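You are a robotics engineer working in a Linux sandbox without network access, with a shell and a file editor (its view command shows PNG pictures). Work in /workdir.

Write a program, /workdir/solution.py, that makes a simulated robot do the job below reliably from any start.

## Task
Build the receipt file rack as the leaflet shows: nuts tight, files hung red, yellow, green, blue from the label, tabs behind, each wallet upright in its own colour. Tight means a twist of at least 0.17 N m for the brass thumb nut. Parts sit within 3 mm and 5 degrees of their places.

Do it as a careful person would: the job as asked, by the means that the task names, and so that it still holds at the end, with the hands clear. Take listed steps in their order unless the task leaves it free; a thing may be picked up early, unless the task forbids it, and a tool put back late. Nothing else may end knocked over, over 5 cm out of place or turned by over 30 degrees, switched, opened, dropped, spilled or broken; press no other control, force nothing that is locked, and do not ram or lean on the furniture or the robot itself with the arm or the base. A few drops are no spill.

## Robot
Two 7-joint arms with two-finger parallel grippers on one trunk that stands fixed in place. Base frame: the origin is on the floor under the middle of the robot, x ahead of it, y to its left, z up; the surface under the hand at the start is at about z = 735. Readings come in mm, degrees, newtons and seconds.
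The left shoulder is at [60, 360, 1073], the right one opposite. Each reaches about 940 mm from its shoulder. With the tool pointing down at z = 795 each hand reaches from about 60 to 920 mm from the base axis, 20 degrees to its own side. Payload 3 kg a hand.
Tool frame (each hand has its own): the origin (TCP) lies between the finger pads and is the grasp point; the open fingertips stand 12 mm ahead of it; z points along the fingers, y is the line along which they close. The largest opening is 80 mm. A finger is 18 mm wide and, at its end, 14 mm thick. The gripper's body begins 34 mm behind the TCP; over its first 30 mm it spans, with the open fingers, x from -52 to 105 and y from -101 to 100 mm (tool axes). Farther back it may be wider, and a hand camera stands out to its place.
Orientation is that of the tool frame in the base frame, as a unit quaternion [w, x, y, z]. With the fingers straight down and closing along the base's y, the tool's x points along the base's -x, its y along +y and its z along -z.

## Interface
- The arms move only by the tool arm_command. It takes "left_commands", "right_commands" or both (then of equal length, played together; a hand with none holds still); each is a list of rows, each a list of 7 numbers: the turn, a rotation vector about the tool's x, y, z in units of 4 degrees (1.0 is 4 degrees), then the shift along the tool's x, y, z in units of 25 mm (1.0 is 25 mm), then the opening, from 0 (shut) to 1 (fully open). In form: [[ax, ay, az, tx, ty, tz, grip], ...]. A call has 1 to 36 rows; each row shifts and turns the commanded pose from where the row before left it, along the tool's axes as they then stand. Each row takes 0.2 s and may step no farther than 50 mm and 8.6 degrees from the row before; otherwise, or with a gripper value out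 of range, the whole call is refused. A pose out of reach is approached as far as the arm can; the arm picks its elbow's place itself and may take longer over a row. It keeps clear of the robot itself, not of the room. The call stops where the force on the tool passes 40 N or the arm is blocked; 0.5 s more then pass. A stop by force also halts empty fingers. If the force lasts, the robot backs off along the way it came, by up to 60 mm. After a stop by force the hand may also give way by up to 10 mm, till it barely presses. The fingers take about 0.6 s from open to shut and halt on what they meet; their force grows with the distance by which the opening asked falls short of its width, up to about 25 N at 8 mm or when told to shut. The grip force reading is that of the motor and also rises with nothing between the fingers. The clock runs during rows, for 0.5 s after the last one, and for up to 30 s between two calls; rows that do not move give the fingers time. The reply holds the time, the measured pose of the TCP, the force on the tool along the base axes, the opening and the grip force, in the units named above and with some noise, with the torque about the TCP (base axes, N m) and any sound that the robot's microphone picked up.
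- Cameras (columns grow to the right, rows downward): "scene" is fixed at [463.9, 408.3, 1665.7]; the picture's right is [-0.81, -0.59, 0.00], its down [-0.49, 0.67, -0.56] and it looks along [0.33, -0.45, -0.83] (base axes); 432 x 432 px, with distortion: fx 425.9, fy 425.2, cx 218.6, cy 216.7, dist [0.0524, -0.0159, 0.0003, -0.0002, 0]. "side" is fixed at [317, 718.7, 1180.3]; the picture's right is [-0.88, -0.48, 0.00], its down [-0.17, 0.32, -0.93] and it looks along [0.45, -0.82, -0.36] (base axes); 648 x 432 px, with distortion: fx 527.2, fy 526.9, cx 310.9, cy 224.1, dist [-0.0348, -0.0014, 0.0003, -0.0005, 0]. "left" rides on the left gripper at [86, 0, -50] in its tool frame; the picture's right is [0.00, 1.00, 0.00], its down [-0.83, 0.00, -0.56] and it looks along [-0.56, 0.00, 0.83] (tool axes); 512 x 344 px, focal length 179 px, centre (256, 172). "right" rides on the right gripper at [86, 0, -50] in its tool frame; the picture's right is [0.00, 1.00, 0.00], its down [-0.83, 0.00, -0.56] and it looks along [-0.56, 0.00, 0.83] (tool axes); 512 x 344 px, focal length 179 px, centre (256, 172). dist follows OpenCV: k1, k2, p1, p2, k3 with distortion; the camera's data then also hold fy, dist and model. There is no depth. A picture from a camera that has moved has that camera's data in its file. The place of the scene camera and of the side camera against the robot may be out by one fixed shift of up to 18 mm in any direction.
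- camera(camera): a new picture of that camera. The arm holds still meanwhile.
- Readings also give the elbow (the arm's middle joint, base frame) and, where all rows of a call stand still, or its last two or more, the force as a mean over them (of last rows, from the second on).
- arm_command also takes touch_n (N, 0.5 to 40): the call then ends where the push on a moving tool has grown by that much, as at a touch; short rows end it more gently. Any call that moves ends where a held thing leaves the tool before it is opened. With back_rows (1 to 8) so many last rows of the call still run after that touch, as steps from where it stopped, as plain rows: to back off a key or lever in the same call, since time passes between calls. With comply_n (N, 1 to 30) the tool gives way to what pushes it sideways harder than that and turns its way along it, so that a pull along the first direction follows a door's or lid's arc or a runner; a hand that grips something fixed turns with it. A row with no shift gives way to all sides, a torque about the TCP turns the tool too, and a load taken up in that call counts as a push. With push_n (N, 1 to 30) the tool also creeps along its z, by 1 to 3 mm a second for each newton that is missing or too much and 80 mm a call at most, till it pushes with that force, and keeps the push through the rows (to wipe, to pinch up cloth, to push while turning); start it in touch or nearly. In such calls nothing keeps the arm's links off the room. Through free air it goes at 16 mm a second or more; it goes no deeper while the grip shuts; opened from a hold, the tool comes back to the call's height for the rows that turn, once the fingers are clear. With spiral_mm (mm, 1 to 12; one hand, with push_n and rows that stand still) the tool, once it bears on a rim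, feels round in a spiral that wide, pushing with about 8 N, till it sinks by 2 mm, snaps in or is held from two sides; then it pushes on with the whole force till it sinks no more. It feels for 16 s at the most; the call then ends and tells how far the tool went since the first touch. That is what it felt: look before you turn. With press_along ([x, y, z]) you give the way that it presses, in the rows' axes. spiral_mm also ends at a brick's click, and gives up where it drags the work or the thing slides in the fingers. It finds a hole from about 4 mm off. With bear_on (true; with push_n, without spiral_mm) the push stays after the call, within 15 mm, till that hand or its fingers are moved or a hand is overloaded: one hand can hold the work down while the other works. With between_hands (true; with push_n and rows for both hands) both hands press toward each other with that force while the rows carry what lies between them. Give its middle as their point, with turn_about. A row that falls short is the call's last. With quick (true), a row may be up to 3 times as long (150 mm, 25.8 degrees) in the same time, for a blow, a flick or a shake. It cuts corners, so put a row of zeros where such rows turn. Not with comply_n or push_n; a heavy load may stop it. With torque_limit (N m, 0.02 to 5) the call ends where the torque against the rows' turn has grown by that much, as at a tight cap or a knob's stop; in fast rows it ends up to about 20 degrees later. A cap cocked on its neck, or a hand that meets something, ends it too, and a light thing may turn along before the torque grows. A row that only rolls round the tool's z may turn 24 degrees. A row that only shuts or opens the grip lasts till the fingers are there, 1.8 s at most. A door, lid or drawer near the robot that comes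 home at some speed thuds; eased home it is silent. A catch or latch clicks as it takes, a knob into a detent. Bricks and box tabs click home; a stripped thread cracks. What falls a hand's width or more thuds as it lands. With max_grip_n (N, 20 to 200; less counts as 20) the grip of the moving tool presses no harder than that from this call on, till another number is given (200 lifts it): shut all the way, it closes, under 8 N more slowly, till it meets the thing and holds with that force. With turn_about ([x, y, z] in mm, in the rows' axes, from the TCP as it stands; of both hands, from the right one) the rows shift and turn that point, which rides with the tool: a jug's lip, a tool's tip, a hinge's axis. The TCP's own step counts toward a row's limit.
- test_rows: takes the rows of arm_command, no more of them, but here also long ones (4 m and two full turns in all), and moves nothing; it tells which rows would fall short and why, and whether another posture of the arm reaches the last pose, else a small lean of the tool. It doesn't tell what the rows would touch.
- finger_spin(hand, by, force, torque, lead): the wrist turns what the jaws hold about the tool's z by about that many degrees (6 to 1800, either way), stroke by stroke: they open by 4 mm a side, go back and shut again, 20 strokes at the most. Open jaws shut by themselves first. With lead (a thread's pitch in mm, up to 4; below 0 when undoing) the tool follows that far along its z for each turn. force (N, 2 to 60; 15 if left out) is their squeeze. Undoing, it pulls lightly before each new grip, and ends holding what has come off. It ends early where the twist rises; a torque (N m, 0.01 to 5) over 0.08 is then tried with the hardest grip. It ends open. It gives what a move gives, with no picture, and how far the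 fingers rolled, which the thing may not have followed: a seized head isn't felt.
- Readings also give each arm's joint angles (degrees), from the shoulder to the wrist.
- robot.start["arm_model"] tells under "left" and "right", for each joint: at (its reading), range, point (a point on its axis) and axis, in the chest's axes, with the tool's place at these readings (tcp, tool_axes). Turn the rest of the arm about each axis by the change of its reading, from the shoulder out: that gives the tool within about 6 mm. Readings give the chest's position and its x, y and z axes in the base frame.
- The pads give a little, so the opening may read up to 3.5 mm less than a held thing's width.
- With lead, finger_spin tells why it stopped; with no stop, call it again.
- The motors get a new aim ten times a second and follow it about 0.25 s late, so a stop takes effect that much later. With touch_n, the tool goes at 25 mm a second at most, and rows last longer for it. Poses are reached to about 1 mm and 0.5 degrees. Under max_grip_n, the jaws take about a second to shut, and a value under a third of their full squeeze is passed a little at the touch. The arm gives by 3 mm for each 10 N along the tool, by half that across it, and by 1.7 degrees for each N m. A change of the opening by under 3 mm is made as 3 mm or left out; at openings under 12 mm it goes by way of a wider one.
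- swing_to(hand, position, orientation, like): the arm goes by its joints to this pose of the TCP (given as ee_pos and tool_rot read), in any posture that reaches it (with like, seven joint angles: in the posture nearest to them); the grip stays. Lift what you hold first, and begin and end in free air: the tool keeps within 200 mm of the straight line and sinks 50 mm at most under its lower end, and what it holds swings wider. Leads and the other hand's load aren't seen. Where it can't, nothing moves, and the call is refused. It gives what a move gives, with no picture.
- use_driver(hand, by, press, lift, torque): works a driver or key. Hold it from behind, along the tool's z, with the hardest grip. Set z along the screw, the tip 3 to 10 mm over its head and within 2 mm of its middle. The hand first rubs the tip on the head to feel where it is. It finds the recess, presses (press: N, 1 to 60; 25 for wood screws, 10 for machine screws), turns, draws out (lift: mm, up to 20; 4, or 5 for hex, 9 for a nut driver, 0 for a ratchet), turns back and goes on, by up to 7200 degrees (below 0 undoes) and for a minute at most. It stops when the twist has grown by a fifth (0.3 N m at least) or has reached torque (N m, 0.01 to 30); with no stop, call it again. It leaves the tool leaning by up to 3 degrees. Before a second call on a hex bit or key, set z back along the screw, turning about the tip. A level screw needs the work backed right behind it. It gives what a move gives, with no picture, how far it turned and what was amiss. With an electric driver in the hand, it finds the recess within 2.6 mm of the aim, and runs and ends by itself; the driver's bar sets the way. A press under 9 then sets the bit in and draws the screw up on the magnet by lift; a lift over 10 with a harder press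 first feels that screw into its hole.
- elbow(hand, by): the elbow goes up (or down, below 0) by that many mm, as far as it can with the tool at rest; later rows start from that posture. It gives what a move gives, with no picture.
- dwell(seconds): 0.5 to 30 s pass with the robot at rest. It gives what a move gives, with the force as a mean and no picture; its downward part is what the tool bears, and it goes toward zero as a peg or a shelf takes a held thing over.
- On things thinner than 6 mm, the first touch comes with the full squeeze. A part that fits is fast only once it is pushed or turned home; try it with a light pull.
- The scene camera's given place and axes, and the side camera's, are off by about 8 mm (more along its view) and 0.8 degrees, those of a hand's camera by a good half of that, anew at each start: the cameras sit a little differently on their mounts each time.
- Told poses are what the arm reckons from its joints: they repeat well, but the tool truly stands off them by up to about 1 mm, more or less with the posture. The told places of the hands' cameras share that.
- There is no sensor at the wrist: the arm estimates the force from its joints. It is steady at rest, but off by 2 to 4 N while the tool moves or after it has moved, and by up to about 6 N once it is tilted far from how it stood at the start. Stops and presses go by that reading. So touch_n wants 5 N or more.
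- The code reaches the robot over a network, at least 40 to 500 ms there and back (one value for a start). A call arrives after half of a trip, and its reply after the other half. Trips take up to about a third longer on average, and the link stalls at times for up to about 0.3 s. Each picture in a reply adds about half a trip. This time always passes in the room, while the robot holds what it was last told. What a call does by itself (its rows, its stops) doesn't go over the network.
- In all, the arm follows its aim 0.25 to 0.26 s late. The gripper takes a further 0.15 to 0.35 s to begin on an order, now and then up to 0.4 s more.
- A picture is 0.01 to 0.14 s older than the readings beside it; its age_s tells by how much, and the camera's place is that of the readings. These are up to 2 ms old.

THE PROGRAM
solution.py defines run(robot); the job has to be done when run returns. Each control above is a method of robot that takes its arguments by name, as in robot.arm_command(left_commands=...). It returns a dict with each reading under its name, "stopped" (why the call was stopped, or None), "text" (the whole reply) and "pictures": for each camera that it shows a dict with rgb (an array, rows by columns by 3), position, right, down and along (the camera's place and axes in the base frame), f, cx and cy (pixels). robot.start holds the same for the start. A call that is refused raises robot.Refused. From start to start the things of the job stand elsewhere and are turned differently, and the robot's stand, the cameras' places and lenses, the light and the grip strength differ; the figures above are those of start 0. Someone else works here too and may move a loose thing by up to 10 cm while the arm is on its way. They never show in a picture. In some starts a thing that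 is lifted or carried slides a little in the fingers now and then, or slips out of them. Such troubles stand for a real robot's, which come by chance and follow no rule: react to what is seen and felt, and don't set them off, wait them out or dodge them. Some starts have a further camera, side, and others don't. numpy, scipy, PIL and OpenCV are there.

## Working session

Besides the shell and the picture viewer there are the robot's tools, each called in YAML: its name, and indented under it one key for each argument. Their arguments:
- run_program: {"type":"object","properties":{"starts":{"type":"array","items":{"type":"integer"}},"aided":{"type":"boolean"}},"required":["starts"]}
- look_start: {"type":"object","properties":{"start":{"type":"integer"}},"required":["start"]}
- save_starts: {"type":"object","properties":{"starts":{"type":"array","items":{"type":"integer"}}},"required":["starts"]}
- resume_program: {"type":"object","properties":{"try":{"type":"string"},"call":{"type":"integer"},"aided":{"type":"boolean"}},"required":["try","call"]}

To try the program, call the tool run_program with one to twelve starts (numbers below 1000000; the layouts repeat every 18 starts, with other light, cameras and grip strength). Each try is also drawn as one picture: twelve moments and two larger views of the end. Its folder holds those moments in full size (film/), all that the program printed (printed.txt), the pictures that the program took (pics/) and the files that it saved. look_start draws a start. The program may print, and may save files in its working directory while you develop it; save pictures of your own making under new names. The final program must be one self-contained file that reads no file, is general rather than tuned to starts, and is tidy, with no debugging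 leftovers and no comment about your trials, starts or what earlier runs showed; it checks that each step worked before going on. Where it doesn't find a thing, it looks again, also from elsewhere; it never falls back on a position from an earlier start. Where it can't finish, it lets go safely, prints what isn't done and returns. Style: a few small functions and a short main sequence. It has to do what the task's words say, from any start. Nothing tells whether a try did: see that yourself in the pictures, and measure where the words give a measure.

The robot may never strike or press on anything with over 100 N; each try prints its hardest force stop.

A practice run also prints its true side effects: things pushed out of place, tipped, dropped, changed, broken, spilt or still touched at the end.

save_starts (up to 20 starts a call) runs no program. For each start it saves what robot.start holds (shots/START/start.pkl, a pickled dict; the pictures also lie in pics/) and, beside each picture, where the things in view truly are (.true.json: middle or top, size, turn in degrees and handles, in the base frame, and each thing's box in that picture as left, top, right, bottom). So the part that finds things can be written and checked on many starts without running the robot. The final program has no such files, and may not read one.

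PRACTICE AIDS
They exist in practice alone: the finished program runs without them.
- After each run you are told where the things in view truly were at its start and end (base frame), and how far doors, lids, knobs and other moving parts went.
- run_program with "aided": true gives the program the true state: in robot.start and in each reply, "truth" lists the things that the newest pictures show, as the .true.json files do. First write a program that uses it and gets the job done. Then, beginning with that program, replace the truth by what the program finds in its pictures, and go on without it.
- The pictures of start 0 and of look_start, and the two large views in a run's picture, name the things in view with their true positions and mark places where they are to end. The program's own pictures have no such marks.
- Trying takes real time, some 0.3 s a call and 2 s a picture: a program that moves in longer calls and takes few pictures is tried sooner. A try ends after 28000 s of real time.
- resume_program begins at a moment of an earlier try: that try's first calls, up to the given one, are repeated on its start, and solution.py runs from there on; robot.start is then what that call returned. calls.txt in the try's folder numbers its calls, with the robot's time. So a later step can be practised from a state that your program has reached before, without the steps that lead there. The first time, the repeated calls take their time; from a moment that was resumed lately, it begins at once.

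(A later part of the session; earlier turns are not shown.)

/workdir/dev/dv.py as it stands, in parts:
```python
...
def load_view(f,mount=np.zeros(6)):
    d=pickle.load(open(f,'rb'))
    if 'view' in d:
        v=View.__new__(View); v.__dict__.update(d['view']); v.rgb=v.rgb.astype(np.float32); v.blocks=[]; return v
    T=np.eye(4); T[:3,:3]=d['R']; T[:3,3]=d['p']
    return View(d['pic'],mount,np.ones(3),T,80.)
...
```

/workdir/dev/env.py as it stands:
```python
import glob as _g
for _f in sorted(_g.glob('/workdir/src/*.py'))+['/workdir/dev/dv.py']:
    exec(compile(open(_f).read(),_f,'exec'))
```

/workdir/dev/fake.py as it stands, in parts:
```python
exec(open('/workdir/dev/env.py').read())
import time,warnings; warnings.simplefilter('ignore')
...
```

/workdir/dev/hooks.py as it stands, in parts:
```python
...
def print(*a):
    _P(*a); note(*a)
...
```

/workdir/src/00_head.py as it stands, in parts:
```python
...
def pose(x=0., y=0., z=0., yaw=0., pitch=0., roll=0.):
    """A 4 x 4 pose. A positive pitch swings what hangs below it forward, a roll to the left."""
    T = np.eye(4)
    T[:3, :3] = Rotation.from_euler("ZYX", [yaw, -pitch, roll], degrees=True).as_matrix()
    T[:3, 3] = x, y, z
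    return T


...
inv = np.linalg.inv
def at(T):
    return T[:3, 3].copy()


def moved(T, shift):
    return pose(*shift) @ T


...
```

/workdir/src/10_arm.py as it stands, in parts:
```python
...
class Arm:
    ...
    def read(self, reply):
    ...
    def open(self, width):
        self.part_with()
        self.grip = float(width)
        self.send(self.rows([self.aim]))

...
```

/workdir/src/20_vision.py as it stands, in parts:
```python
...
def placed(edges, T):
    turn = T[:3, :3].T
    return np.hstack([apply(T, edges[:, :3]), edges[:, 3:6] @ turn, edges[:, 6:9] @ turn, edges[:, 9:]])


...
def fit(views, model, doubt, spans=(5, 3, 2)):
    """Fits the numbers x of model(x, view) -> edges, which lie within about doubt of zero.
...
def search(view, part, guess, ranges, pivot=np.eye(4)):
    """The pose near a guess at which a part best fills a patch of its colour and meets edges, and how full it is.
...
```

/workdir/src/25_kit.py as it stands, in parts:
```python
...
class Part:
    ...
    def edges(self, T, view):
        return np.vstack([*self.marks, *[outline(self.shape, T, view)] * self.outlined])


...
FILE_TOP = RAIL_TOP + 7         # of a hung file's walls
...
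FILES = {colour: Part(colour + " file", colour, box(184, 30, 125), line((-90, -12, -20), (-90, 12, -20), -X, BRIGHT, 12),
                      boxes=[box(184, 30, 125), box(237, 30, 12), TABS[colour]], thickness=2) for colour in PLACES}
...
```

```bash
cd /workdir; sed -n '/checkpoint 3 /,/checkpoint 4 /p' runs/068_start119/log.txt | grep -v "REPORT\|swing" | cut -c1-200 | head -40;  sed -n '/checkpoint 18 /,/checkpoint 19 /p' runs/068_start119/log.txt | grep -v "REPORT\|swing\| [lr] [0-9]* " | cut -c1-200 | head -40; grep -B4 -A3 "cannot be made out" runs/068_start114/log.txt | cut -c1-200
```

```text
[91] == checkpoint 3 call 91 t 136.0
[94] base 94 [772.33  14.67 765.99   0.05] 1.0
[98] locate weight 98 [ 638.74 -256.34  774.     66.34] 0.99 0.81
[102] locate weight 102 [ 638.4  -256.76  774.     66.46] 1.0 0.99
[105]   r 12 touch_n=5 at [ 638.23 -257.69  788.17] err [-0.21 -0.9   8.5 ] [-0.2  0.  -0. ] f [0.7 0.4 1. ] t [-0.11 -0.02 -0.1 ] w 0.0 row 10 (right hand): TOUCH; the commanded pose now lies on t
[106]   r 4 push_n=18 at [ 638.43 -257.59  787.97] err [ 0.02 -0.82 -0.2 ] [-0.1 -0.2 -0.1] f [-3.5 -1.1 18. ] t [-0.16  0.11 -0.07] w 0.0 
[107]   r 10 push_n=18 at [ 616.83 -256.69  787.87] err [ 4.01  0.08 -0.09] [ 0.  -0.8 -0.1] f [ 7.3  0.4 18.9] t [-0.06  0.3  -0.13] w 0.0 
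[111] elbow [252.0, -392.9, 1335.2] [-22.2, 23.2, 30.1, 131.6, 24.4, 18.9, -84.0] [ 613.23 -264.49  852.17] bow: [252.0, -392.9, 1335.2]
right hand out of reach, approached as far as the arm can: row 1
chest position: [0.0, -0.1, 1073.1]
chest axes: [[1.0, 0.0, 0.0], [0.0, 1.0, -0.0001], [0.0, 0.0001, 1.0]]
[115] locate weight 115 [ 624.78 -255.03  774.     66.65] 1.0 1.0
[117]   r 5 touch_n=5 at [ 621.63 -262.49  772.37] err [-0.02 -0.1   0.38] [-0.3 -0.   0.2] f [2.  0.8 2.7] t [-0.19  0.1   0.11] w 79.6 
[120]   r 15  at [ 594.93 -152.99  803.57] err [  -0.53 -188.42  -10.42] [ -0.4   0.3 -23.4] f [3.1 0.9 1.3] t [-0.29  0.27 -0.04] w 39.8 row 7 (right hand): the held thing left the tool; the comman
[120] the weight: the right hand met something on its way
[120]   where glide:183 <- carry_weight:895 <- set_weight:927 <- attempt:1790
[121] TRUTH []
[123] test 5 every row is in reach
[124] LOST weight [ 623.71 -217.14  822.     22.45    0.22    0.06] 0.0 after 9.0 [-5.3 42.3 47.5]
[124] the weight: the weight slipped out of the fingers
[124]   where send:169 <- _logged:1887 <- glide:182 <- move:191 <- put_down:1570 <- put_back:1583 <- free_hands:1725
[125] TRUTH []
[138] match weight [132, 135, 138] [ 597.72 -211.12  759.68   66.76    0.13   -0.43] 0.99 0.92 0.91
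[138] flips [ 54.98 130.8  122.6   61.7 ]
[138] hunted weight [ 597.61 -211.1   774.68   66.76    0.13   -0.43] 0.45
[141] base 141 [772.62  14.66 765.99   0.04] 1.0
[145] locate weight 145 [ 597.74 -211.18  774.68   66.73] 0.97 0.96
[150] locate weight 150 [ 598.04 -210.72  774.68   66.79] 1.0 0.97
[153]   r 5 touch_n=5 at [ 595.53 -217.69  772.57] err [ 0.62  0.39 -0.17] [-0.1 -0.  -0.3] f [1.6 0.7 0.9] t [-0.15  0.06  0.02] w 80.0 
[159] sight weight 159 [-0.31 -0.53 -0.24  0.09  0.27  0.19] 0.87
[161]   r 3 touch_n=5.0 at [800.53   8.31 796.27] err [ 0.74 -0.43 -0.04] [-0.2  0.3  0.2] f [ 3.   0.3 -2.2] t [-0.36  0.12  0.06] w 49.9 
[163]   r 10 touch_n=8 at [801.33   5.81 786.07] err [ 1.2  -0.45  1.51] [-0.2 -0.1  0.2] f [ 5.   0.7 -1.1] t [-0.19 -0.13  0.04] w 49.9 
[169]   r 12 touch_n=5 at [798.13  14.51 793.97] err [ 0.48 -0.13  8.57] [-0. -0.  0.] f [-0.2  1.   2.6] t [-0.08 -0.12 -0.02] w 0.0 row 10 (right hand): TOUCH; the commanded pose now lies on t
[169] weight high -0.38
[171] == checkpoint 4 call 171 t 272.8
[1123] == checkpoint 18 call 1123 t 2382.2
[1129] locate green wallet 1129 [ 810.37 -229.63  880.     -0.25] 0.97 0.84
[1136] LOST green wallet [ 807.23 -180.84 1095.2    18.38   -0.15   -0.22] 0.0 after 5.7 [  1.   27.7 215.7]
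[1136]    TEXT heard: thud
[1136] the green wallet: the green wallet slipped out of the fingers
[1136]   where send:169 <- _logged:1887 <- glide:182 <- move:191 <- file_wallet:1370 <- set_wallet:1399 <- attempt:1790
[1137] TRUTH []
[1150] match green wallet [1144, 1147, 1150] [ 746.59 -154.99  764.61 -167.73   -1.12   83.61] 0.78 0.48 0.93
[1150] flips [-830.66 -935.52  -83.83   -4.35]
[1150] hunted green wallet [732.09 -88.99 772.18  12.27   1.12 -83.61] 83.61
[1153] test 9 every row is in reach
[1153] slide right [ 785.68 -199.07  776.68  -90.     -0.     20.  ] [-165.17  -44.26    0.  ]
[1172] match green wallet [1166, 1169, 1172] [ 613.27 -184.34  748.74   -9.52   -0.13  -89.55] 0.96 0.96 0.74
[1172] flips [-1202.08 -1072.26   -74.14  -142.56]
[1172] hunted green wallet [ 624.51 -117.28  749.27   -9.52   -0.13  -89.55] 89.55
[1175] test 6 every row is in reach
[1175] slide right [ 645.82 -189.84  766.66    0.     -0.      0.  ] [-31.5  -54.56   0.  ]
[1189] match green wallet [1183, 1186, 1189] [ 581.21 -236.56  746.5    -8.77   11.33  -88.91] 0.89 0.89 0.81
[1189] flips [-1339.21 -1179.77    20.41   -54.62]
[1189] hunted green wallet [ 591.33 -169.33  747.77   -8.77   11.33  -88.91] 88.93
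[1192] test 19 every row is in reach
[1192] transfer right [ 500.57 -284.81  730.85   66.7     3.95 -100.68] [ 594.76 -198.15  900.    -70.05  -15.      0.  ] [ -74.    0. -128.] 955.85
[1215] match green wallet [1209, 1212, 1215] [ 616.   -254.59  824.99   76.68  -89.76  146.39] 0.8 0.79 0.73
[1215] flips [-918.23 -908.26 -178.34 -177.89]
[1215] hunted green wallet [ 639.57 -318.37  824.76   76.68  -89.76  146.39] 90.2
[1218] test 16 every row is in reach
[1218] transfer right [ 625.64 -281.14  898.9   -69.58  -45.2     0.19] [ 589.87 -324.06  840.     69.95   45.     -0.  ] [-74.   0. -40.] 1015.0
[1232] the green wallet: no place is free to look from
[1232]   where look_from:1430 <- survey:1437 <- hunt:1496 <- recover:1733 <- attempt:1789
[1233] TRUTH []
[1248] match green wallet [1242, 1245, 1248] [ 614.69 -252.41  811.42   69.8    -0.74   -0.7 ] 0.92 0.91 0.73
[1248] flips [-1132.03  -968.4   -459.87  -612.67]
[1248] hunted green wallet [ 614.21 -251.3   879.41   69.8    -0.74   -0.7 ] 1.01
[1251] filed 1251 0.0
[1255] locate green wallet 1255 [ 615.46 -252.54  879.41   69.29] 0.99 0.9
[1265] sight green wallet 1265 [ 0.32  0.34  0.8  -0.01  0.03  0.14] 0.9
[1273] wallet [-0.28  0.04 13.81 -0.16 -0.23 -0.16]
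[1279] filed 1279 1.0
[1280] == checkpoint 19 call 1280 t 2740.2
[654] locate nut 654 [611.05  17.36 758.63  -0.  ] 0.99 0.86
[657] locate nut 657 [609.55  17.18 758.63   0.  ] 1.0 0.91
[659]   r 5 touch_n=5 at [607.89  16.95 759.33] err [-1.67 -0.2  -1.75] [-0.   0.1  0.2] f [-1.4  1.3 -0.3] t [-0.21 -0.18  0.02] w 29.1 
[665] sight nut 665 [ 0.   -0.4   1.08 -0.    0.02  0.01] 0.42
[665] the near right nut: the nut cannot be made out in the fingers
[665]   where sight:678 <- start_nut:1178 <- set_nut:1223 <- attempt:1790
[665] REPORT left [ 480.  350. 1040.   -0.    0.    0.] False
[665] REPORT right [690. -90. 943.  23.  25.  -0.] 21.0
```

```bash
cd /workdir; cat > /tmp/h.py <<'EOF'
exec(open('/workdir/dev/env.py').read())
import re
def rows(run):
    L=open(f'runs/{run}/log.txt').read().split('\n'); part=None; base=None
    for l in L:
        m=re.search(r'locate (\w+) file',l)
        if m: part=FILES[m[1]]
        m=re.search(r'\] base \d+ \[(.*?)\]',l)
        if m: base=pose(*map(float,m[1].split()))
        m=re.search(r'\] file (\d+) \[(.*?)\] (\S+) (\S+)',l)
        if m: yield part,base,int(m[1]),np.array(m[2].split(),float),float(m[4])
for run in ('068_start113','068_start115','068_start112','068_start117','068_start119'):
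    for part,base,n,p,sh in rows(run):
        v=load_view(f'runs/{run}/v{n}.pkl'); out=[]
        for s in (-1,0,1):
            T=base@pose(p[0],p[1],FILE_TOP,p[3])@pose(z=3*abs(s),pitch=1.6*s)
            best=None
            for dx in (-2,0,2):
                U=moved(T,(dx,0,0)); edges=part.edges(U,v)
                e,share=fit([v],lambda x,_:placed(edges,U@pose(*x)),(2,2,.05,2,.05,.3),(3,2,1.5))
                if best is None or share>best[0]: best=(share,at(inv(base)@U@pose(*e))[:2])
            out.append(f'{best[0]:.2f} {best[1].round(1)}')
        print(run[-3:],n,part.name[:3],p[[0,1,4]],sh,'|',' | '.join(out))
EOF
python3 /tmp/h.py
```

```text
113 702 blu [-41.29   0.67  -0.5 ] 0.37 | 0.39 [-42.1  -0.6] | 0.46 [-42.    2.5] | 0.72 [-43.1   4.1]
113 708 blu [53.19  4.98  0.47] 0.44 | 0.41 [53.3  2.9] | 0.40 [53.7  4.4] | 0.70 [52.8  6.4]
113 735 gre [-40.69   3.45   0.82] 0.46 | 0.39 [-42.1  -0. ] | 0.42 [-40.6   2.1] | 0.65 [-42.4   3.3]
113 748 gre [-43.67  -2.17  -0.23] 0.67 | 0.42 [-43.8  -4.1] | 0.73 [-43.7  -1.9] | 0.47 [-44.8  -1.2]
113 761 gre [-43.72   0.44  -0.09] 0.68 | 0.40 [-44.5  -2. ] | 0.70 [-43.8   0.6] | 0.36 [-44.5   2.5]
113 767 gre [17.65  1.04  0.07] 0.73 | 0.44 [17.1 -1.2] | 0.74 [17.6  0.9] | 0.42 [17.1  3.3]
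113 794 yel [-42.28   1.52   0.24] 0.75 | 0.46 [-42.8  -1.1] | 0.79 [-42.2   1.2] | 0.44 [-42.6   3.2]
113 800 yel [-16.2    0.79   0.37] 0.66 | 0.43 [-16.7  -1.9] | 0.76 [-16.2   0.5] | 0.50 [-16.8   2.8]
113 827 red [-49.5    0.16   0.22] 0.64 | 0.54 [-49.7  -2.1] | 0.66 [-49.5   0. ] | 0.47 [-49.7   2. ]
115 679 blu [-45.18   2.37   0.19] 0.58 | 0.42 [-45.9   0.1] | 0.58 [-45.2   2.1] | 0.47 [-45.7   4.1]
115 691 blu [-45.71  -0.28   0.13] 0.61 | 0.41 [-46.5  -2.6] | 0.60 [-45.7  -0.4] | 0.50 [-46.3   1.5]
115 697 blu [50.46 -1.46  0.12] 0.58 | 0.35 [48.8 -3.8] | 0.58 [50.5 -1.7] | 0.39 [48.8 -0. ]
115 724 gre [-45.58  -2.15   0.12] 0.58 | 0.36 [-46.8  -4.6] | 0.56 [-45.6  -2.4] | 0.39 [-46.5  -0.2]
115 736 gre [-45.23  -0.33  -0.07] 0.56 | 0.38 [-46.2  -2.4] | 0.57 [-45.2  -0.2] | 0.44 [-46.1   1.5]
115 742 gre [17.31 -1.7   0.19] 0.66 | 0.30 [16.4 -3.1] | 0.62 [17.3 -1.9] | 0.44 [16.3 -0.1]
115 769 yel [-45.33  -0.74   0.07] 0.68 | 0.45 [-46.2  -2.9] | 0.69 [-45.4  -0.8] | 0.42 [-45.9   1. ]
115 775 yel [-17.22  -0.57   0.17] 0.72 | 0.47 [-18.   -3.2] | 0.72 [-17.2  -0.9] | 0.42 [-18.1   1.3]
112 746 blu [-44.97   2.04   0.14] 0.7 | 0.37 [-45.8  -0.3] | 0.70 [-45.    1.8] | 0.42 [-45.4   4. ]
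112 759 blu [-43.48  -1.39   0.16] 0.69 | 0.40 [-44.1  -3.7] | 0.67 [-43.6  -1.7] | 0.47 [-44.1   0.3]
112 765 blu [52.91 -1.44 -0.04] 0.65 | 0.42 [51.8 -4.1] | 0.65 [52.9 -1.4] | 0.42 [51.8  1.1]
112 792 gre [-44.26  -1.03  -0.09] 0.62 | 0.37 [-45.1  -3.1] | 0.61 [-44.3  -0.9] | 0.38 [-44.9   1.1]
112 798 gre [18.64 -0.55  0.04] 0.68 | 0.48 [17.7 -3.1] | 0.67 [18.6 -0.6] | 0.49 [18.1  1.6]
112 826 yel [-43.45   1.16   0.09] 0.73 | 0.42 [-44.1  -1.1] | 0.72 [-43.4   1. ] | 0.41 [-43.9   2.9]
112 832 yel [-16.65   0.74   0.2 ] 0.71 | 0.45 [-17.4  -2. ] | 0.73 [-16.7   0.4] | 0.43 [-17.1   2.6]
112 861 red [-51.72  -0.57  -0.15] 0.59 | 0.53 [-52.1  -2.3] | 0.58 [-51.7  -0.3] | 0.46 [-52.4   1.6]
117 826 blu [-44.47   2.79   0.42] 0.61 | 0.43 [-45.5   0.3] | 0.56 [-44.4   2.4] | 0.47 [-45.6   3.9]
117 838 blu [-44.4    0.02   0.47] 0.6 | 0.45 [-45.   -2.6] | 0.61 [-44.6  -0.6] | 0.54 [-44.9   1.2]
117 844 blu [51.98 -0.49  0.14] 0.57 | 0.33 [50.7 -2.9] | 0.56 [52.  -0.6] | 0.48 [51.   1.6]
117 873 gre [-42.27  -0.61  -0.76] 0.59 | 0.58 [-44.2  -3.5] | 0.52 [-43.2  -0.1] | 0.44 [-44.2   1.3]
117 879 gre [17.54 -0.39  0.45] 0.61 | 0.46 [16.3 -3. ] | 0.68 [17.5 -0.8] | 0.50 [17.2  1.2]
117 906 yel [-43.88  -0.23   0.19] 0.68 | 0.45 [-44.8  -2.4] | 0.70 [-43.9  -0.5] | 0.45 [-44.7   1.2]
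117 912 yel [-16.36  -0.54   0.11] 0.77 | 0.49 [-17.7  -3.1] | 0.75 [-16.4  -0.7] | 0.42 [-17.9   0.4]
117 939 red [-51.    -0.74   0.06] 0.69 | 0.44 [-51.8  -2.8] | 0.70 [-51.   -0.8] | 0.47 [-51.9   1.2]
119 1020 blu [-45.77   1.7    0.03] 0.73 | 0.46 [-46.   -0.5] | 0.73 [-45.8   1.6] | 0.44 [-46.1   3.7]
119 1027 blu [51.53  1.96  0.19] 0.65 | 0.47 [51.2 -0.9] | 0.71 [51.5  1.6] | 0.43 [50.9  4.6]
119 1054 gre [-44.78   1.55  -0.05] 0.69 | 0.48 [-45.3  -0.6] | 0.69 [-44.8   1.6] | 0.36 [-45.7   2.8]
119 1060 gre [17.19  1.25  0.02] 0.75 | 0.54 [16.9 -1.6] | 0.76 [17.2  1.2] | 0.43 [16.5  3.7]
119 1089 yel [-43.5    0.41   0.08] 0.71 | 0.44 [-44.   -1.6] | 0.72 [-43.5   0.3] | 0.40 [-43.6   2.1]
119 1095 yel [-16.27  -0.1   -0.27] 0.64 | 0.43 [-16.8  -2.1] | 0.75 [-16.2   0.2] | 0.51 [-16.9   2.9]
119 1122 red [-50.75  -0.07  -0.11] 0.63 | 0.55 [-51.   -1.9] | 0.63 [-50.8   0.2] | 0.49 [-51.2   2.2]
```

```bash
cd /workdir && wc -l src/*.py && cat src/00_head.py src/10_arm.py
```

```text
  103 src/00_head.py
  146 src/10_arm.py
  266 src/20_vision.py
   67 src/25_kit.py
  278 src/30_job.py
   77 src/40_weight.py
   74 src/50_posts.py
   47 src/55_rails.py
  172 src/60_nuts.py
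  121 src/70_files.py
   53 src/80_wallets.py
  344 src/85_strays.py
   67 src/90_main.py
 1815 total
"""Builds the receipt file rack: weight, posts, rails, nuts, files, wallets.

Lengths are in mm and angles in degrees. Every part is found by fitting its edges to pictures of
the hand cameras, which are calibrated on the rack's base at the start.
"""
from functools import lru_cache

import cv2
import numpy as np
from scipy.spatial.transform import Rotation

X, Y, Z = np.eye(3)


class Trouble(Exception):
    """A step did not work."""


# ---------------------------------------------------------------- poses

def vec(*values):
    return np.array(values, float)


def unit(v):
    return v / np.maximum(np.linalg.norm(v, axis=-1, keepdims=True), 1e-9)


def pose(x=0., y=0., z=0., yaw=0., pitch=0., roll=0.):
    """A 4 x 4 pose. A positive pitch swings what hangs below it forward, a roll to the left."""
    T = np.eye(4)
    T[:3, :3] = Rotation.from_euler("ZYX", [yaw, -pitch, roll], degrees=True).as_matrix()
    T[:3, 3] = x, y, z
    return T


DOWN = np.diag([-1., 1., -1., 1.])      # fingers down, hand camera toward the robot
inv = np.linalg.inv


def at(T):
    return T[:3, 3].copy()


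def moved(T, shift):
    return pose(*shift) @ T


def apply(T, points):
    return np.asarray(points, float) @ T[:3, :3].T + T[:3, 3]


def turn_of(T):
    return Rotation.from_matrix(T[:3, :3]).as_rotvec(degrees=True)


def angle(A, B):
    return np.linalg.norm(turn_of(inv(A) @ B))


def tilt_of(T):
    return np.degrees(np.arccos(np.clip(T[2, 2], -1, 1)))


def yaw_of(T):
    return np.degrees(np.arctan2(-T[0, 1], T[1, 1]))


def about(point, turn):
    """The motion that turns things about a point by a rotation vector."""
    T = np.eye(4)
    T[:3, :3] = Rotation.from_rotvec(turn, degrees=True).as_matrix()
    return pose(*point) @ T @ pose(*-np.asarray(point))


def numbers(T):
    """The six numbers from which pose builds T."""
    return np.r_[at(T), Rotation.from_matrix(T[:3, :3]).as_euler("ZYX", degrees=True) * (1, -1, 1)]


def hand(*place):
    return pose(*place) @ DOWN


def blend(A, B, share):
    """A tool pose on the way from A to B, on which the hand never turns its back to the robot."""
    if angle(A, B) < 45:
        return pose(*share * (at(B) - at(A))) @ about(at(A), share * turn_of(B @ inv(A))) @ A
    return hand(*(1 - share) * numbers(A @ DOWN) + share * numbers(B @ DOWN))


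def raised(T, height):
    return moved(T, (0, 0, max(0, height - T[2, 3])))


def distance(A, B):
    return np.linalg.norm(at(A) - at(B))


def shifted_to(T, x, y):
    return moved(T, (x - T[0, 3], y - T[1, 3], 0))


# ---------------------------------------------------------------- arms

STRETCH = 719.          # shoulder to wrist, with the elbow straight


class Arm:
    """One arm with its gripper and hand camera."""

    def __init__(self, job, robot, name):
        self.job, self.robot, self.name, self.side = job, robot, name, 1 if name == "left" else -1
        self.shoulder = vec(*robot.start["chest position"]) + robot.start["arm_model"][name]["point"][0]
        self.mount, self.bias, self.white = np.zeros(6), np.zeros(3), np.ones(3)
        self.read(robot.start)
        self.aim, self.grip, self.holding = self.tool, min(self.width, 80.), False

    def read(self, reply):
        w, x, y, z = reply[self.name + "_tool_rot"]
        self.tool = pose(*reply[self.name + "_ee_pos"] - self.bias)
        self.tool[:3, :3] = Rotation.from_quat([x, y, z, w]).as_matrix()
        self.width = reply[self.name + "_gripper_width"]
        self.force = vec(*reply[self.name + "_wrist_force"])
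        self.torque = vec(*reply[self.name + "_ft_torque"])
        self.joints, self.elbow = reply[self.name + "_joint angles"], reply[self.name + "_elbow"]

    def slack(self, T):
        """By how much the wrist stays within the arm's stretch at this tool pose."""
        wrist = at(T) - 207 * T[:3, 2] - self.shoulder
        along = wrist @ T[:3, 2]
        return STRETCH - np.hypot(along, np.sqrt(wrist @ wrist - along ** 2) - 88)

    def rows(self, targets, step=40., turn=8.):
        """Rows that lead through the targets, in the whole tenths in which the arm takes them."""
        rows = []
        for target in targets:
            start = self.aim
            sweep = angle(start, target)
            if sweep >= 45:
                sweep = np.abs(numbers(target @ DOWN) - numbers(start @ DOWN))[3:].sum()
            count = np.ceil(max(1, distance(start, target) / step, sweep / turn))
            for share in np.arange(1, count + 1) / count:
                change = inv(self.aim) @ blend(start, target, share)
                spin, shift = turn_of(change).round(1), at(change).round(1)
                rows.append([*(spin / 4).tolist(), *(shift / 25).tolist(), self.grip / 80])
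                self.aim = self.aim @ pose(*shift) @ about((0, 0, 0), spin)
        return rows

    def follows(self, *targets):
        """Asks the robot whether the arm can go along a path."""
        aim, rows = self.aim, self.rows(targets, 300, 30)
        self.aim = aim
        text = self.robot.test_rows(**{self.name + "_commands": rows[:36]})["text"]
        note("test", len(rows), text[:300])  #dev
        return "short by" not in text

    def send(self, rows, **options):
        """Plays rows and tells whether they were stopped."""
        for first in range(0, len(rows), 36):
            reply = self.robot.arm_command(**{self.name + "_commands": rows[first:first + 36]}, **options)
            self.read(reply)
            short = "short by" in reply["text"]
            if reply["stopped"] or short:
                self.aim = self.tool
            if self.holding and self.width < self.holding / 3:
                self.part_with()
                note("LOST", self.job.part.name, six(self.job.loose), self.width, "after", self.robot.last["time_s"] - self.since, at(self.tool) - self.whence)  #dev
                raise Trouble(f"the {self.job.part.name} slipped out of the fingers")
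            if short:
                raise Trouble(f"the {self.name} arm cannot reach that far")
            if reply["stopped"]:
                return True
        return False

    def glide(self, *targets, step=40., turn=8.):
        """Commands a path. A turn of the hand swings the elbow out, so that is lifted when it nears the wall."""
        rows = self.rows(targets, step, turn)
        while rows:
            swings = np.cumsum([10 * np.linalg.norm(row[:3]) for row in rows])
            count = max(1, np.sum(swings < self.job.elbow_room(self)))
            if self.send(rows[:count]):
                raise Trouble(f"the {self.name} hand met something on its way")
            if self.job.elbow_room(self) < 40:
                self.read(self.robot.elbow(hand=self.name, by=150))
                note("elbow", self.elbow, self.joints, at(self.tool), self.robot.last["text"][-200:])  #dev
            rows = rows[count:]

    def move(self, *targets, step=40., turn=8., within=3.):
        """Goes along a path that ends in free air, and makes up for what the hand is off at the end."""
        self.glide(*targets, step=step, turn=turn)
        error = inv(self.aim) @ self.tool
        if max(np.linalg.norm(at(error)), 2.5 * np.linalg.norm(turn_of(error))) > within:
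            self.aim = self.tool
            self.glide(targets[-1])

    def swing(self, target, like=(0, -20, 0, 145, 0, 55, 0)):
        """Goes to a pose by the joints, and leaves them in a given posture."""
        x, y, z, w = Rotation.from_matrix(target[:3, :3]).as_quat().tolist()
        self.read(self.robot.swing_to(hand=self.name, position=(at(target) + self.bias).tolist(),
                                      orientation=[w, x, y, z], like=list(like)))
        self.aim = self.tool
        note("swing", self.name, at(self.tool) - at(target), angle(self.tool, target), self.joints)  #dev

    def feel(self, target, force=5., step=3.):
        """Moves slowly and tells whether the hand touched something."""
        start = self.aim
        touched = self.send(self.rows([target], step), touch_n=force)
        if touched:
            way = at(target) - at(start)
            self.aim = blend(start, target, (at(self.tool) - at(start)) @ way / (way @ way + 1e-9))
        return touched

    def meets(self, target, force=5., step=3.):
        """Like feel, but a touch has to be borne out by a second one, as the force is noisy while the arm moves."""
        return self.feel(target, force, step) and self.feel(target, force, step)

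    def press(self, target, force, way=-Z, step=4., **options):
        """Moves while it pushes one way with a force."""
        along = (way @ self.aim[:3, :3]).tolist()
        self.send(self.rows(4 * [target], step), push_n=force, press_along=along, **options)
        self.aim = moved(self.aim, way * ((at(self.tool) - at(self.aim)) @ way))

    def part_with(self):
        """Notes where the held part leaves the fingers."""
        if self.holding:
            self.job.loose, self.holding = self.tool @ self.load, False

    def open(self, width):
        self.part_with()
        self.grip = float(width)
        self.send(self.rows([self.aim]))

    def shut(self, thickness, grip):
        """Takes hold of a part of about that thickness, with the hand at grip in the part's frame."""
        self.open(0)
        if not max(thickness - 4, .3) < self.width < thickness + 2.5:
            raise Trouble(f"the grip closed to {self.width} mm on a part of {thickness:.0f} mm")
        self.holding, self.load = self.width, inv(grip)
        self.since, self.whence = self.robot.last["time_s"], at(self.tool)  #dev

    def look(self):
        self.send(self.rows([self.aim]))
        picture = self.robot.camera(camera=self.name)["pictures"][self.name]
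        picture["position"] = picture["position"] - self.bias
        self.view = View(picture, self.mount, self.white, self.tool, self.width)
        return self.view
```

```bash
cd /workdir && cat src/20_vision.py src/25_kit.py
```

```text
# ---------------------------------------------------------------- pictures

# A tone is the way in which the colour changes when an edge is crossed into a part.
BRIGHT = vec(1, 1, 1) / 3
DARK = -BRIGHT
WARM = vec(.7, 0, -.7)
PAPER = vec(0, .5, .5)
COOL = vec(-.3, 0, 1)
ANY = vec(0, 0, 0)

FIX = (0, 1)            # a range that is not searched

# Hue, its spread, and the range of saturation of each material.
COLOURS = {"wood": (29, 9, .35, .85), "granite": (40, 14, .15, .42), "brass": (43, 8, .5, 1.),
           "red": (2, 14, .4, 1.), "yellow": (45, 9, .5, 1.), "green": (131, 30, .25, 1.),
           "blue": (218, 22, .35, 1.)}


def sample(image, pixels):
    pixels = np.clip(pixels, -9, 999).astype(np.float32)
    return cv2.remap(image, pixels[..., 0], pixels[..., 1], cv2.INTER_CUBIC, borderMode=cv2.BORDER_REPLICATE)


class View:
    """A picture of a hand camera, with the camera's corrected place."""

    def __init__(self, picture, mount, white, tool, opening):
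        self.rgb = (picture["rgb"] / white).astype(np.float32)
        self.focal, self.centre = picture["f"], vec(picture["cx"], picture["cy"]) - .5
        self.told = np.eye(4)
        self.told[:3] = np.column_stack([picture[k] for k in ("right", "down", "along", "position")])
        self.tool, self.opening, self.blocks = tool, opening, []
        self.remount(mount)

    def remount(self, mount):
        self.camera = self.told @ pose(*mount)
        self.eye = at(self.camera)

    def project(self, points):
        local = (points - self.eye) @ self.camera[:3, :3]
        return self.centre + self.focal * local[..., :2] / np.maximum(local[..., 2:], 1.)

    def pick(self, image, points):
        """The values of an image where the points appear."""
        pixels = np.clip(np.rint(self.project(points)), 0, vec(*image.shape[::-1]) - 1).astype(int)
        return image[pixels[..., 1], pixels[..., 0]]

    def shows(self, points):
        """Which points lie within the picture and are not behind a finger or a known part."""
        pixels = self.project(points)
        seen = np.all((pixels > 2) & (pixels < vec(*self.rgb.shape[1::-1]) - 3), axis=-1)
        eye, ends = apply(inv(self.tool), self.eye), apply(inv(self.tool), points)
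        for x in (-9, 0, 9):
            share = (eye[0] - x) / np.maximum(eye[0] - ends[..., 0], 1e-6)
            cut = eye + share[..., None] * (ends - eye)
            side = np.abs(cut[..., 1]) - self.opening / 2 - np.clip(-.5 * (cut[..., 2] + 8), 0, 12)
            seen &= ~((share < 1) & (cut[..., 2] < 13.5) & (side > -1.5) & (side < 17))
        for shape, T in self.blocks:
            eye, ends = apply(inv(T), self.eye), apply(inv(T), points)
            low, high = ((bound - eye) / (ends - eye + 1e-9)
                         for bound in (shape.min((0, 1)) - 1.5, shape.max((0, 1)) + 1.5))
            enter, leave = np.minimum(low, high).max(-1), np.maximum(low, high).min(-1)
            seen &= (enter > leave) | (enter > 1) | (leave < 0)
        return seen

    def likeness(self, colour):
        """For each pixel, from 0 to 1, how much it looks like a material; a half behind the fingers."""
        h, s, v = cv2.split(cv2.cvtColor(cv2.GaussianBlur(self.rgb, (0, 0), .7), cv2.COLOR_RGB2HSV))
        if colour in ("metal", "bright metal"):
            ground = cv2.morphologyEx(cv2.GaussianBlur(v, (0, 0), 1), cv2.MORPH_OPEN, np.ones((31, 31)))
            if colour == "bright metal":
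                mat = vec(750, 0, MAT) + grid((160, 6), (500, 6), FIX)
                ground = np.maximum(ground, 1.1 * np.median(self.pick(v, mat)[self.shows(mat) & (self.pick(s, mat) < .2)]))
            like = np.clip((v / (ground + 1) - 1.1) / .2, 0, 1) * np.clip((.22 - s) / .08, 0, 1)
        else:
            hue, spread, low, high = COLOURS[colour]
            like = (np.clip(3 - 2.5 * np.abs((h - hue + 180) % 360 - 180) / spread, 0, 1)
                    * np.clip((s - low) / .1 + .5, 0, 1) * np.clip((high - s) / .1 + 1, 0, 1)
                    * np.clip(v / 6 - 1, 0, 1))
            like = np.maximum(like, (v < 16) * cv2.dilate(cv2.blur(like, (3, 3)), np.ones((31, 31))))
        pixels = np.dstack(np.meshgrid(np.arange(h.shape[1]), np.arange(h.shape[0])))
        rays = np.dstack([(pixels - self.centre) / self.focal, np.ones_like(h)])
        return np.where(self.shows(apply(self.camera, 900 * rays)), like, .5).astype(np.float32)

    def sharpness(self):
        """For each pixel, from 0 to 1, how much of an edge it lies on."""
        rise = cv2.morphologyEx(cv2.GaussianBlur(self.rgb, (0, 0), .6), cv2.MORPH_GRADIENT, np.ones((3, 3)))
        return 1 - 30 / (np.linalg.norm(rise, axis=2) + 30)

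    def grey(self, points):
        """The camera's colour cast, from points that mostly lie on grey surfaces."""
        colours = sample(self.rgb, self.project(points)[None])[0][self.shows(points)] + 1
        colours /= colours.mean(1, keepdims=True)
        cast = np.median(colours, 0)
        for radius in (.2, .12, .07):
            cast = colours[np.linalg.norm(colours - cast, axis=1) < radius].mean(0)
        return cast


def line(a, b, inward, tone, count=6, trim=.12):
    """Edge samples from a to b. Each row holds a point, its tangent, the way inward and the tone."""
    a, b = vec(*a), vec(*b)
    points = a + np.linspace(trim, 1 - trim, count)[:, None] * (b - a)
    return np.hstack([points, np.tile(np.r_[unit(b - a), inward, tone], (count, 1))])


def rectangle(centre, half_x, half_y, tone, count=6, trim=.12):
    corners = [vec(*centre) + (i * half_x, j * half_y, 0) for i, j in ((1, 1), (-1, 1), (-1, -1), (1, -1))]
    return np.vstack([line(a, b, np.cross(Z, unit(b - a)), tone, count, trim)
                      for a, b in zip(corners, corners[1:] + corners[:1])])


def circle(centre, radius, tone, count=12):
    angles = (np.arange(count) + .5) * 2 * np.pi / count
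    out = np.column_stack([np.cos(angles), np.sin(angles), 0 * angles])
    return np.hstack([centre + radius * out, np.cross(Z, out), -out, np.tile(tone, (count, 1))])


def placed(edges, T):
    turn = T[:3, :3].T
    return np.hstack([apply(T, edges[:, :3]), edges[:, 3:6] @ turn, edges[:, 6:9] @ turn, edges[:, 9:]])


def contrast(change, tones):
    return np.where(tones.any(-1), np.sum(change * tones, -1), np.linalg.norm(change, axis=-1) / 2)


def find_edges(view, edges, span, faint=4.):
    """Searches across each edge sample: the normals, the places along them, and which were found."""
    points, tones = edges[:, :3], edges[:, 9:]
    pixels = view.project(points)
    along = unit(view.project(points + edges[:, 3:6]) - pixels)
    normal = along[:, ::-1] * (1, -1)
    normal *= np.sign(np.sum(normal * (view.project(points + edges[:, 6:9]) - pixels), 1))[:, None]
    steps = np.arange(-span - 1.5, span + 1.6, .5)
    colours = sum(sample(view.rgb, (pixels + k * along)[:, None] + steps[:, None] * normal[:, None])
                  for k in (-1, 0, 1)) / 3
    rise = contrast(colours[:, 4:] - colours[:, :-4], tones[:, None])
    best, rows = np.argmax(rise[:, 1:-1], 1) + 1, np.arange(len(edges))
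    before, peak, after = (rise[rows, best + k] for k in (-1, 0, 1))
    found = (peak > faint) & (peak >= before) & (peak >= after) & view.shows(points)
    offset = steps[2 + best] + .25 * (before - after) / np.minimum(before - 2 * peak + after, -1e-6)
    return normal, np.sum(normal * pixels, 1) + offset, found


def fit(views, model, doubt, spans=(5, 3, 2)):
    """Fits the numbers x of model(x, view) -> edges, which lie within about doubt of zero.

    Returns x and the share of the visible edge samples that the pictures bear out.
    """
    x, doubt = np.zeros(len(doubt)), vec(*doubt)
    for span in spans:
        marks = [find_edges(view, model(x, view), span) for view in views]

        def misses(x):
            pixels = [view.project(model(x, view)[:, :3]) for view in views]
            return np.concatenate([(np.sum(normal * p, 1) - place)[found]
                                   for p, (normal, place, found) in zip(pixels, marks)])

        miss = misses(x)
        slope = np.column_stack([(misses(x + d) - miss) / .02 for d in .02 * np.eye(len(x))])
        step = np.zeros(len(x))
        for scale in span * vec(1, .5, .3, .2, .2, .2):
            weighted = slope.T / (1 + ((miss + slope @ step) / scale) ** 2) ** 2
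            step = -np.linalg.solve(weighted @ slope + np.diag(.25 / doubt ** 2),
                                    weighted @ miss + .25 * x / doubt ** 2)
        x = x + step
    visible = sum(view.shows(model(x, view)[:, :3]).sum() for view in views)
    return x, np.sum(np.abs(misses(x)) < .8) / max(visible, 12)


def prism(footprint, height):
    """The top and the bottom corners of a part whose origin is the middle of its top."""
    return np.array([[(x, y, z) for x, y in footprint] for z in (0, -height)], float)


def box(length, width, height):
    return prism([(i * length / 2, j * width / 2) for i, j in ((1, 1), (-1, 1), (-1, -1), (1, -1))], height)


def block(xs, ys, zs):
    """A box between two bounds along each axis."""
    return box(np.ptp(xs), np.ptp(ys), np.ptp(zs)) + (np.mean(xs), np.mean(ys), max(zs))


def ridges(shape):
    """Samples along all edges of a prism: point, tangent, and the normals of the two faces that meet."""
    (top, bottom), samples = shape, []
    sides = unit(np.cross(np.roll(top, -1, 0) - top, Z))
    for i in range(len(top)):
        for a, b, face in ((top[i - 1], top[i], Z), (bottom[i - 1], bottom[i], -Z), (top[i], bottom[i], sides[i])):
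            samples.append(line(a, b, sides[i - 1], face, int(np.clip(np.linalg.norm(b - a) / 4, 2, 20)), .06))
    return np.vstack(samples)


def bounding(ridge, eye):
    """Which samples of a prism's edges lie on its outline, from each place of the eye in the prism's frame."""
    first, second = (eye @ face.T > np.sum(ridge[:, :3] * face, 1) for face in (ridge[:, 6:9], ridge[:, 9:]))
    return first != second


def outline(shape, T, view):
    """The edges that bound a prism in a view, in the prism's own frame."""
    ridge = ridges(shape)
    ridge = ridge[bounding(ridge, apply(inv(T), view.eye))]
    return np.hstack([ridge[:, :6], -ridge[:, 6:9] - ridge[:, 9:], 0 * ridge[:, :3]])


def grid(*ranges):
    """All combinations of values from -half to half, for each (half, step)."""
    values = [np.arange(-(half // step), half // step + 1) * step for half, step in ranges]
    return np.stack(np.meshgrid(*values, indexing="ij"), -1).reshape(-1, len(ranges))


def poses(rows):
    """Many poses at once, from rows of the six numbers that pose takes."""
    T = np.tile(np.eye(4), (len(rows), 1, 1))
    T[:, :3, :3] = Rotation.from_euler("ZYX", rows[:, 3:] * (1, -1, 1), degrees=True).as_matrix()
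    T[:, :3, 3] = rows[:, :3]
    return T


def spread(T, points):
    """The points of a part in each of many poses."""
    return points @ T[:, :3, :3].transpose(0, 2, 1) + T[:, None, :3, 3]


def support(view, edges, T):
    """For each of many poses, from 0 to 1, how well the picture shows edges where a part's would lie."""
    middle, ahead, inside = (view.project(spread(T, edges[:, :3] + d)) for d in (0, edges[:, 3:6], edges[:, 6:9]))
    normal = unit(ahead - middle)[..., ::-1] * (1, -1)
    normal *= np.sign(np.sum(normal * (inside - middle), -1, keepdims=True))
    rise = contrast(sample(view.rgb, middle + normal) - sample(view.rgb, middle - normal), edges[:, 9:]).clip(0)
    return (rise / (rise + 13)).mean(1)


def fill(view, like, shape, T, margin, thinning=1):
    """For each of many poses, how full of its colour a prism is, and by how much fuller than its surroundings."""
    ridge = ridges(shape)[::thinning]
    outward = np.clip(ridge[:, 6:9] + ridge[:, 9:], -1, 1)
    inner = ridge[:, :3] - outward * np.minimum(margin, .35 * np.ptp(shape, axis=(0, 1)))
    full = view.pick(like, spread(T, inner)).mean(1)
    rim = bounding(ridge, np.einsum("nji,nj->ni", T[:, :3, :3], view.eye - T[:, :3, 3]))
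    return full, full - np.average(view.pick(like, spread(T, ridge[:, :3] + outward * margin)), 1, rim + 1e-6)


def search(view, part, guess, ranges, pivot=np.eye(4)):
    """The pose near a guess at which a part best fills a patch of its colour and meets edges, and how full it is.

    The ranges are (half width, step) for x, y, z, yaw and pitch, in the part's frame.
    """
    like = view.likeness(part.colour)
    for _ in range(3):
        T, step = guess @ pivot @ poses(grid(*ranges, FIX)) @ inv(pivot), min(ranges[0][1], ranges[1][1])
        if len(T) > 3000:
            T = T[np.argsort(-fill(view, like, part.shape, T, max(1.5, step), 11)[0])[:max(3000, len(T) // 20)]]
        full, score = fill(view, like, part.shape, T, max(1.5, step))
        if step <= 1:
            edges = part.edges(guess, view)
            edges = edges[view.shows(apply(guess, edges[:, :3]))]
            score = score * (part.colour != "metal") + 2 * support(view, edges, T)
        guess = T[np.argmax(score)]
        ranges = [(min(half, step), step / 2) for half, step in ranges]
    return guess, full[np.argmax(score)]


# ---------------------------------------------------------------- the kit

class Part:
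    """A kind of part. Its origin is the middle of its top; the fingers close along its y.

    It is known in pictures by its colour and outline, or by the given edges. Its play is how far
    it is looked for in the fingers: along its x, along its z and in pitch. Its boxes also cover
    what stands out from its shape, and its bulk is one box round them.
    """

    def __init__(self, name, colour, shape, *marks, outlined=True, play=(4, 12, 12), boxes=None, thickness=None):
        self.name, self.colour, self.shape, self.marks, self.play = name, colour, shape, marks, play
        self.outlined, self.boxes = outlined, boxes or [shape]
        self.bulk = block(*np.quantile(self.boxes, (0, 1), (0, 1, 2)).T)
        self.thickness, self.middle = thickness or np.ptp(shape[..., 1]), pose(*shape.mean((0, 1)))

    def edges(self, T, view):
        return np.vstack([*self.marks, *[outline(self.shape, T, view)] * self.outlined])


MAT = 744.              # height of the mat on which the kit lies

# Places on the base, from the middle of its top; its label is toward -x.
SOCKETS = FAR_LEFT, NEAR_LEFT, FAR_RIGHT, NEAR_RIGHT = [vec(i * 82, j * 106, 0) for j in (1, -1) for i in (1, -1)]
POCKET = vec(30, 0, 0)
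PLACES = {"blue": 51., "green": 17., "yellow": -17., "red": -51.}       # of the files along the rails
POST_TOP = 136.                 # of a fitted post's square part
RAIL_TOP = POST_TOP + 6
NUT_TOP = RAIL_TOP + 14         # of a tight nut
FILE_TOP = RAIL_TOP + 7         # of a hung file's walls
WALLET_TOP = FILE_TOP + 15      # of a wallet that stands in its file
LABEL = block((-101, -73), (-41, 41), (-20, 0))
BASE_EDGES = np.vstack([np.delete(rectangle((0, 0, 0), 100, 125, WARM, 12, .05), np.s_[12:24], 0),
                        *(rectangle(socket, 6.2, 6.2, (DARK - WARM) / 2, 3, .25) for socket in SOCKETS),
                        rectangle(POCKET, 25.7, 65.7, DARK, 8), rectangle((-84, 0, 0), 10.4, 40.4, PAPER)])

BASE = Part("base", "wood", box(200, 250, 22))
WEIGHT = Part("weight", "granite", box(130, 50, 30))
POST_HEAD = np.vstack([*(line((0, y, 3), (0, y, 12), -Y * y, DARK, 4) for y in (-2.8, 2.8)),
                       line((-5, -2, 0), (-5, 2, 0), -Z, BRIGHT, 8)])
POST = Part("post", "metal", box(12, 12, 152),
            *(line((-6, y, 0), (-6, y, -140), -Y * y, ANY, 12, .01) for y in (-6, 6)),
            POST_HEAD, line((-6, -4, -152), (-6, 4, -152), Z, COOL, 8),
            outlined=False, boxes=[box(12, 12, 165) + 13 * Z])
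RAIL = Part("rail", "metal", box(188, 14, 6), rectangle((0, 0, 0), 94, 7, ANY, 10, .06),
            *(circle((x, 0, 0), 3.9, DARK) for x in (-82, 82)), outlined=False, play=(7, 8, 4))
NUT = Part("nut", "brass", prism(circle(0, 11, ANY, 24)[:, :2], 10.5),
           circle(0, 11, ANY, 24), circle(-10.5 * Z, 11, ANY, 24)[[7, 8, 9, 14, 15, 16]],
           circle(-14 * Z, 6.5, ANY, 16)[5:11], *(line((-1, y, 0), (-1, y, -10), -Y * y, ANY, 4) for y in (-11, 11)),
           outlined=False, play=(.4, 8, .9), boxes=[box(20, 20, 14)])
TABS = {colour: box(44.5, 2, 22) + (1.31 * place, 14, 22) for colour, place in PLACES.items()}
FILES = {colour: Part(colour + " file", colour, box(184, 30, 125), line((-90, -12, -20), (-90, 12, -20), -X, BRIGHT, 12),
                      boxes=[box(184, 30, 125), box(237, 30, 12), TABS[colour]], thickness=2) for colour in PLACES}
WALLETS = {colour: Part(colour + " wallet", colour, box(164, 11, 136), line((-82, -4, 0), (-82, 4, 0), -Z, ANY, 8),
                        line((-82, -4, -136), (-82, 4, -136), Z, ANY, 12), play=(4, 20, 16))
           for colour in ("green", "red", "blue", "yellow")}

# What stands fixed round the kit, from the middle of the base's top as it lies at first.
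TABLE_FRONT = block((-262, -217), (-600, 600), (-120, -31))
LEAFLET = block((135, 330), (-330, 330), (-31, 300))
FURNITURE = [TABLE_FRONT, LEAFLET, block((-217, 500), (-600, 600), (-120, -31)),
             block((-215, 130), (-440, 470), (-31, -22)), block((-500, 500), (-700, -625), (-120, 700)),
             *(block((-212, -129), (y - 5, y + 5), (-22, -14)) for y in (-48, 48)),         # the rails' rests
             *(block((x - 13, x + 13), (-195, -169), (-22, -10)) for x in (-80, -25, 30, 85)),      # the posts' holders
             *(block((-20, 40), (y - 12, y + 12), (-22, -10)) for y in (-245, -297, -349, -401))]   # and the wallets'
```

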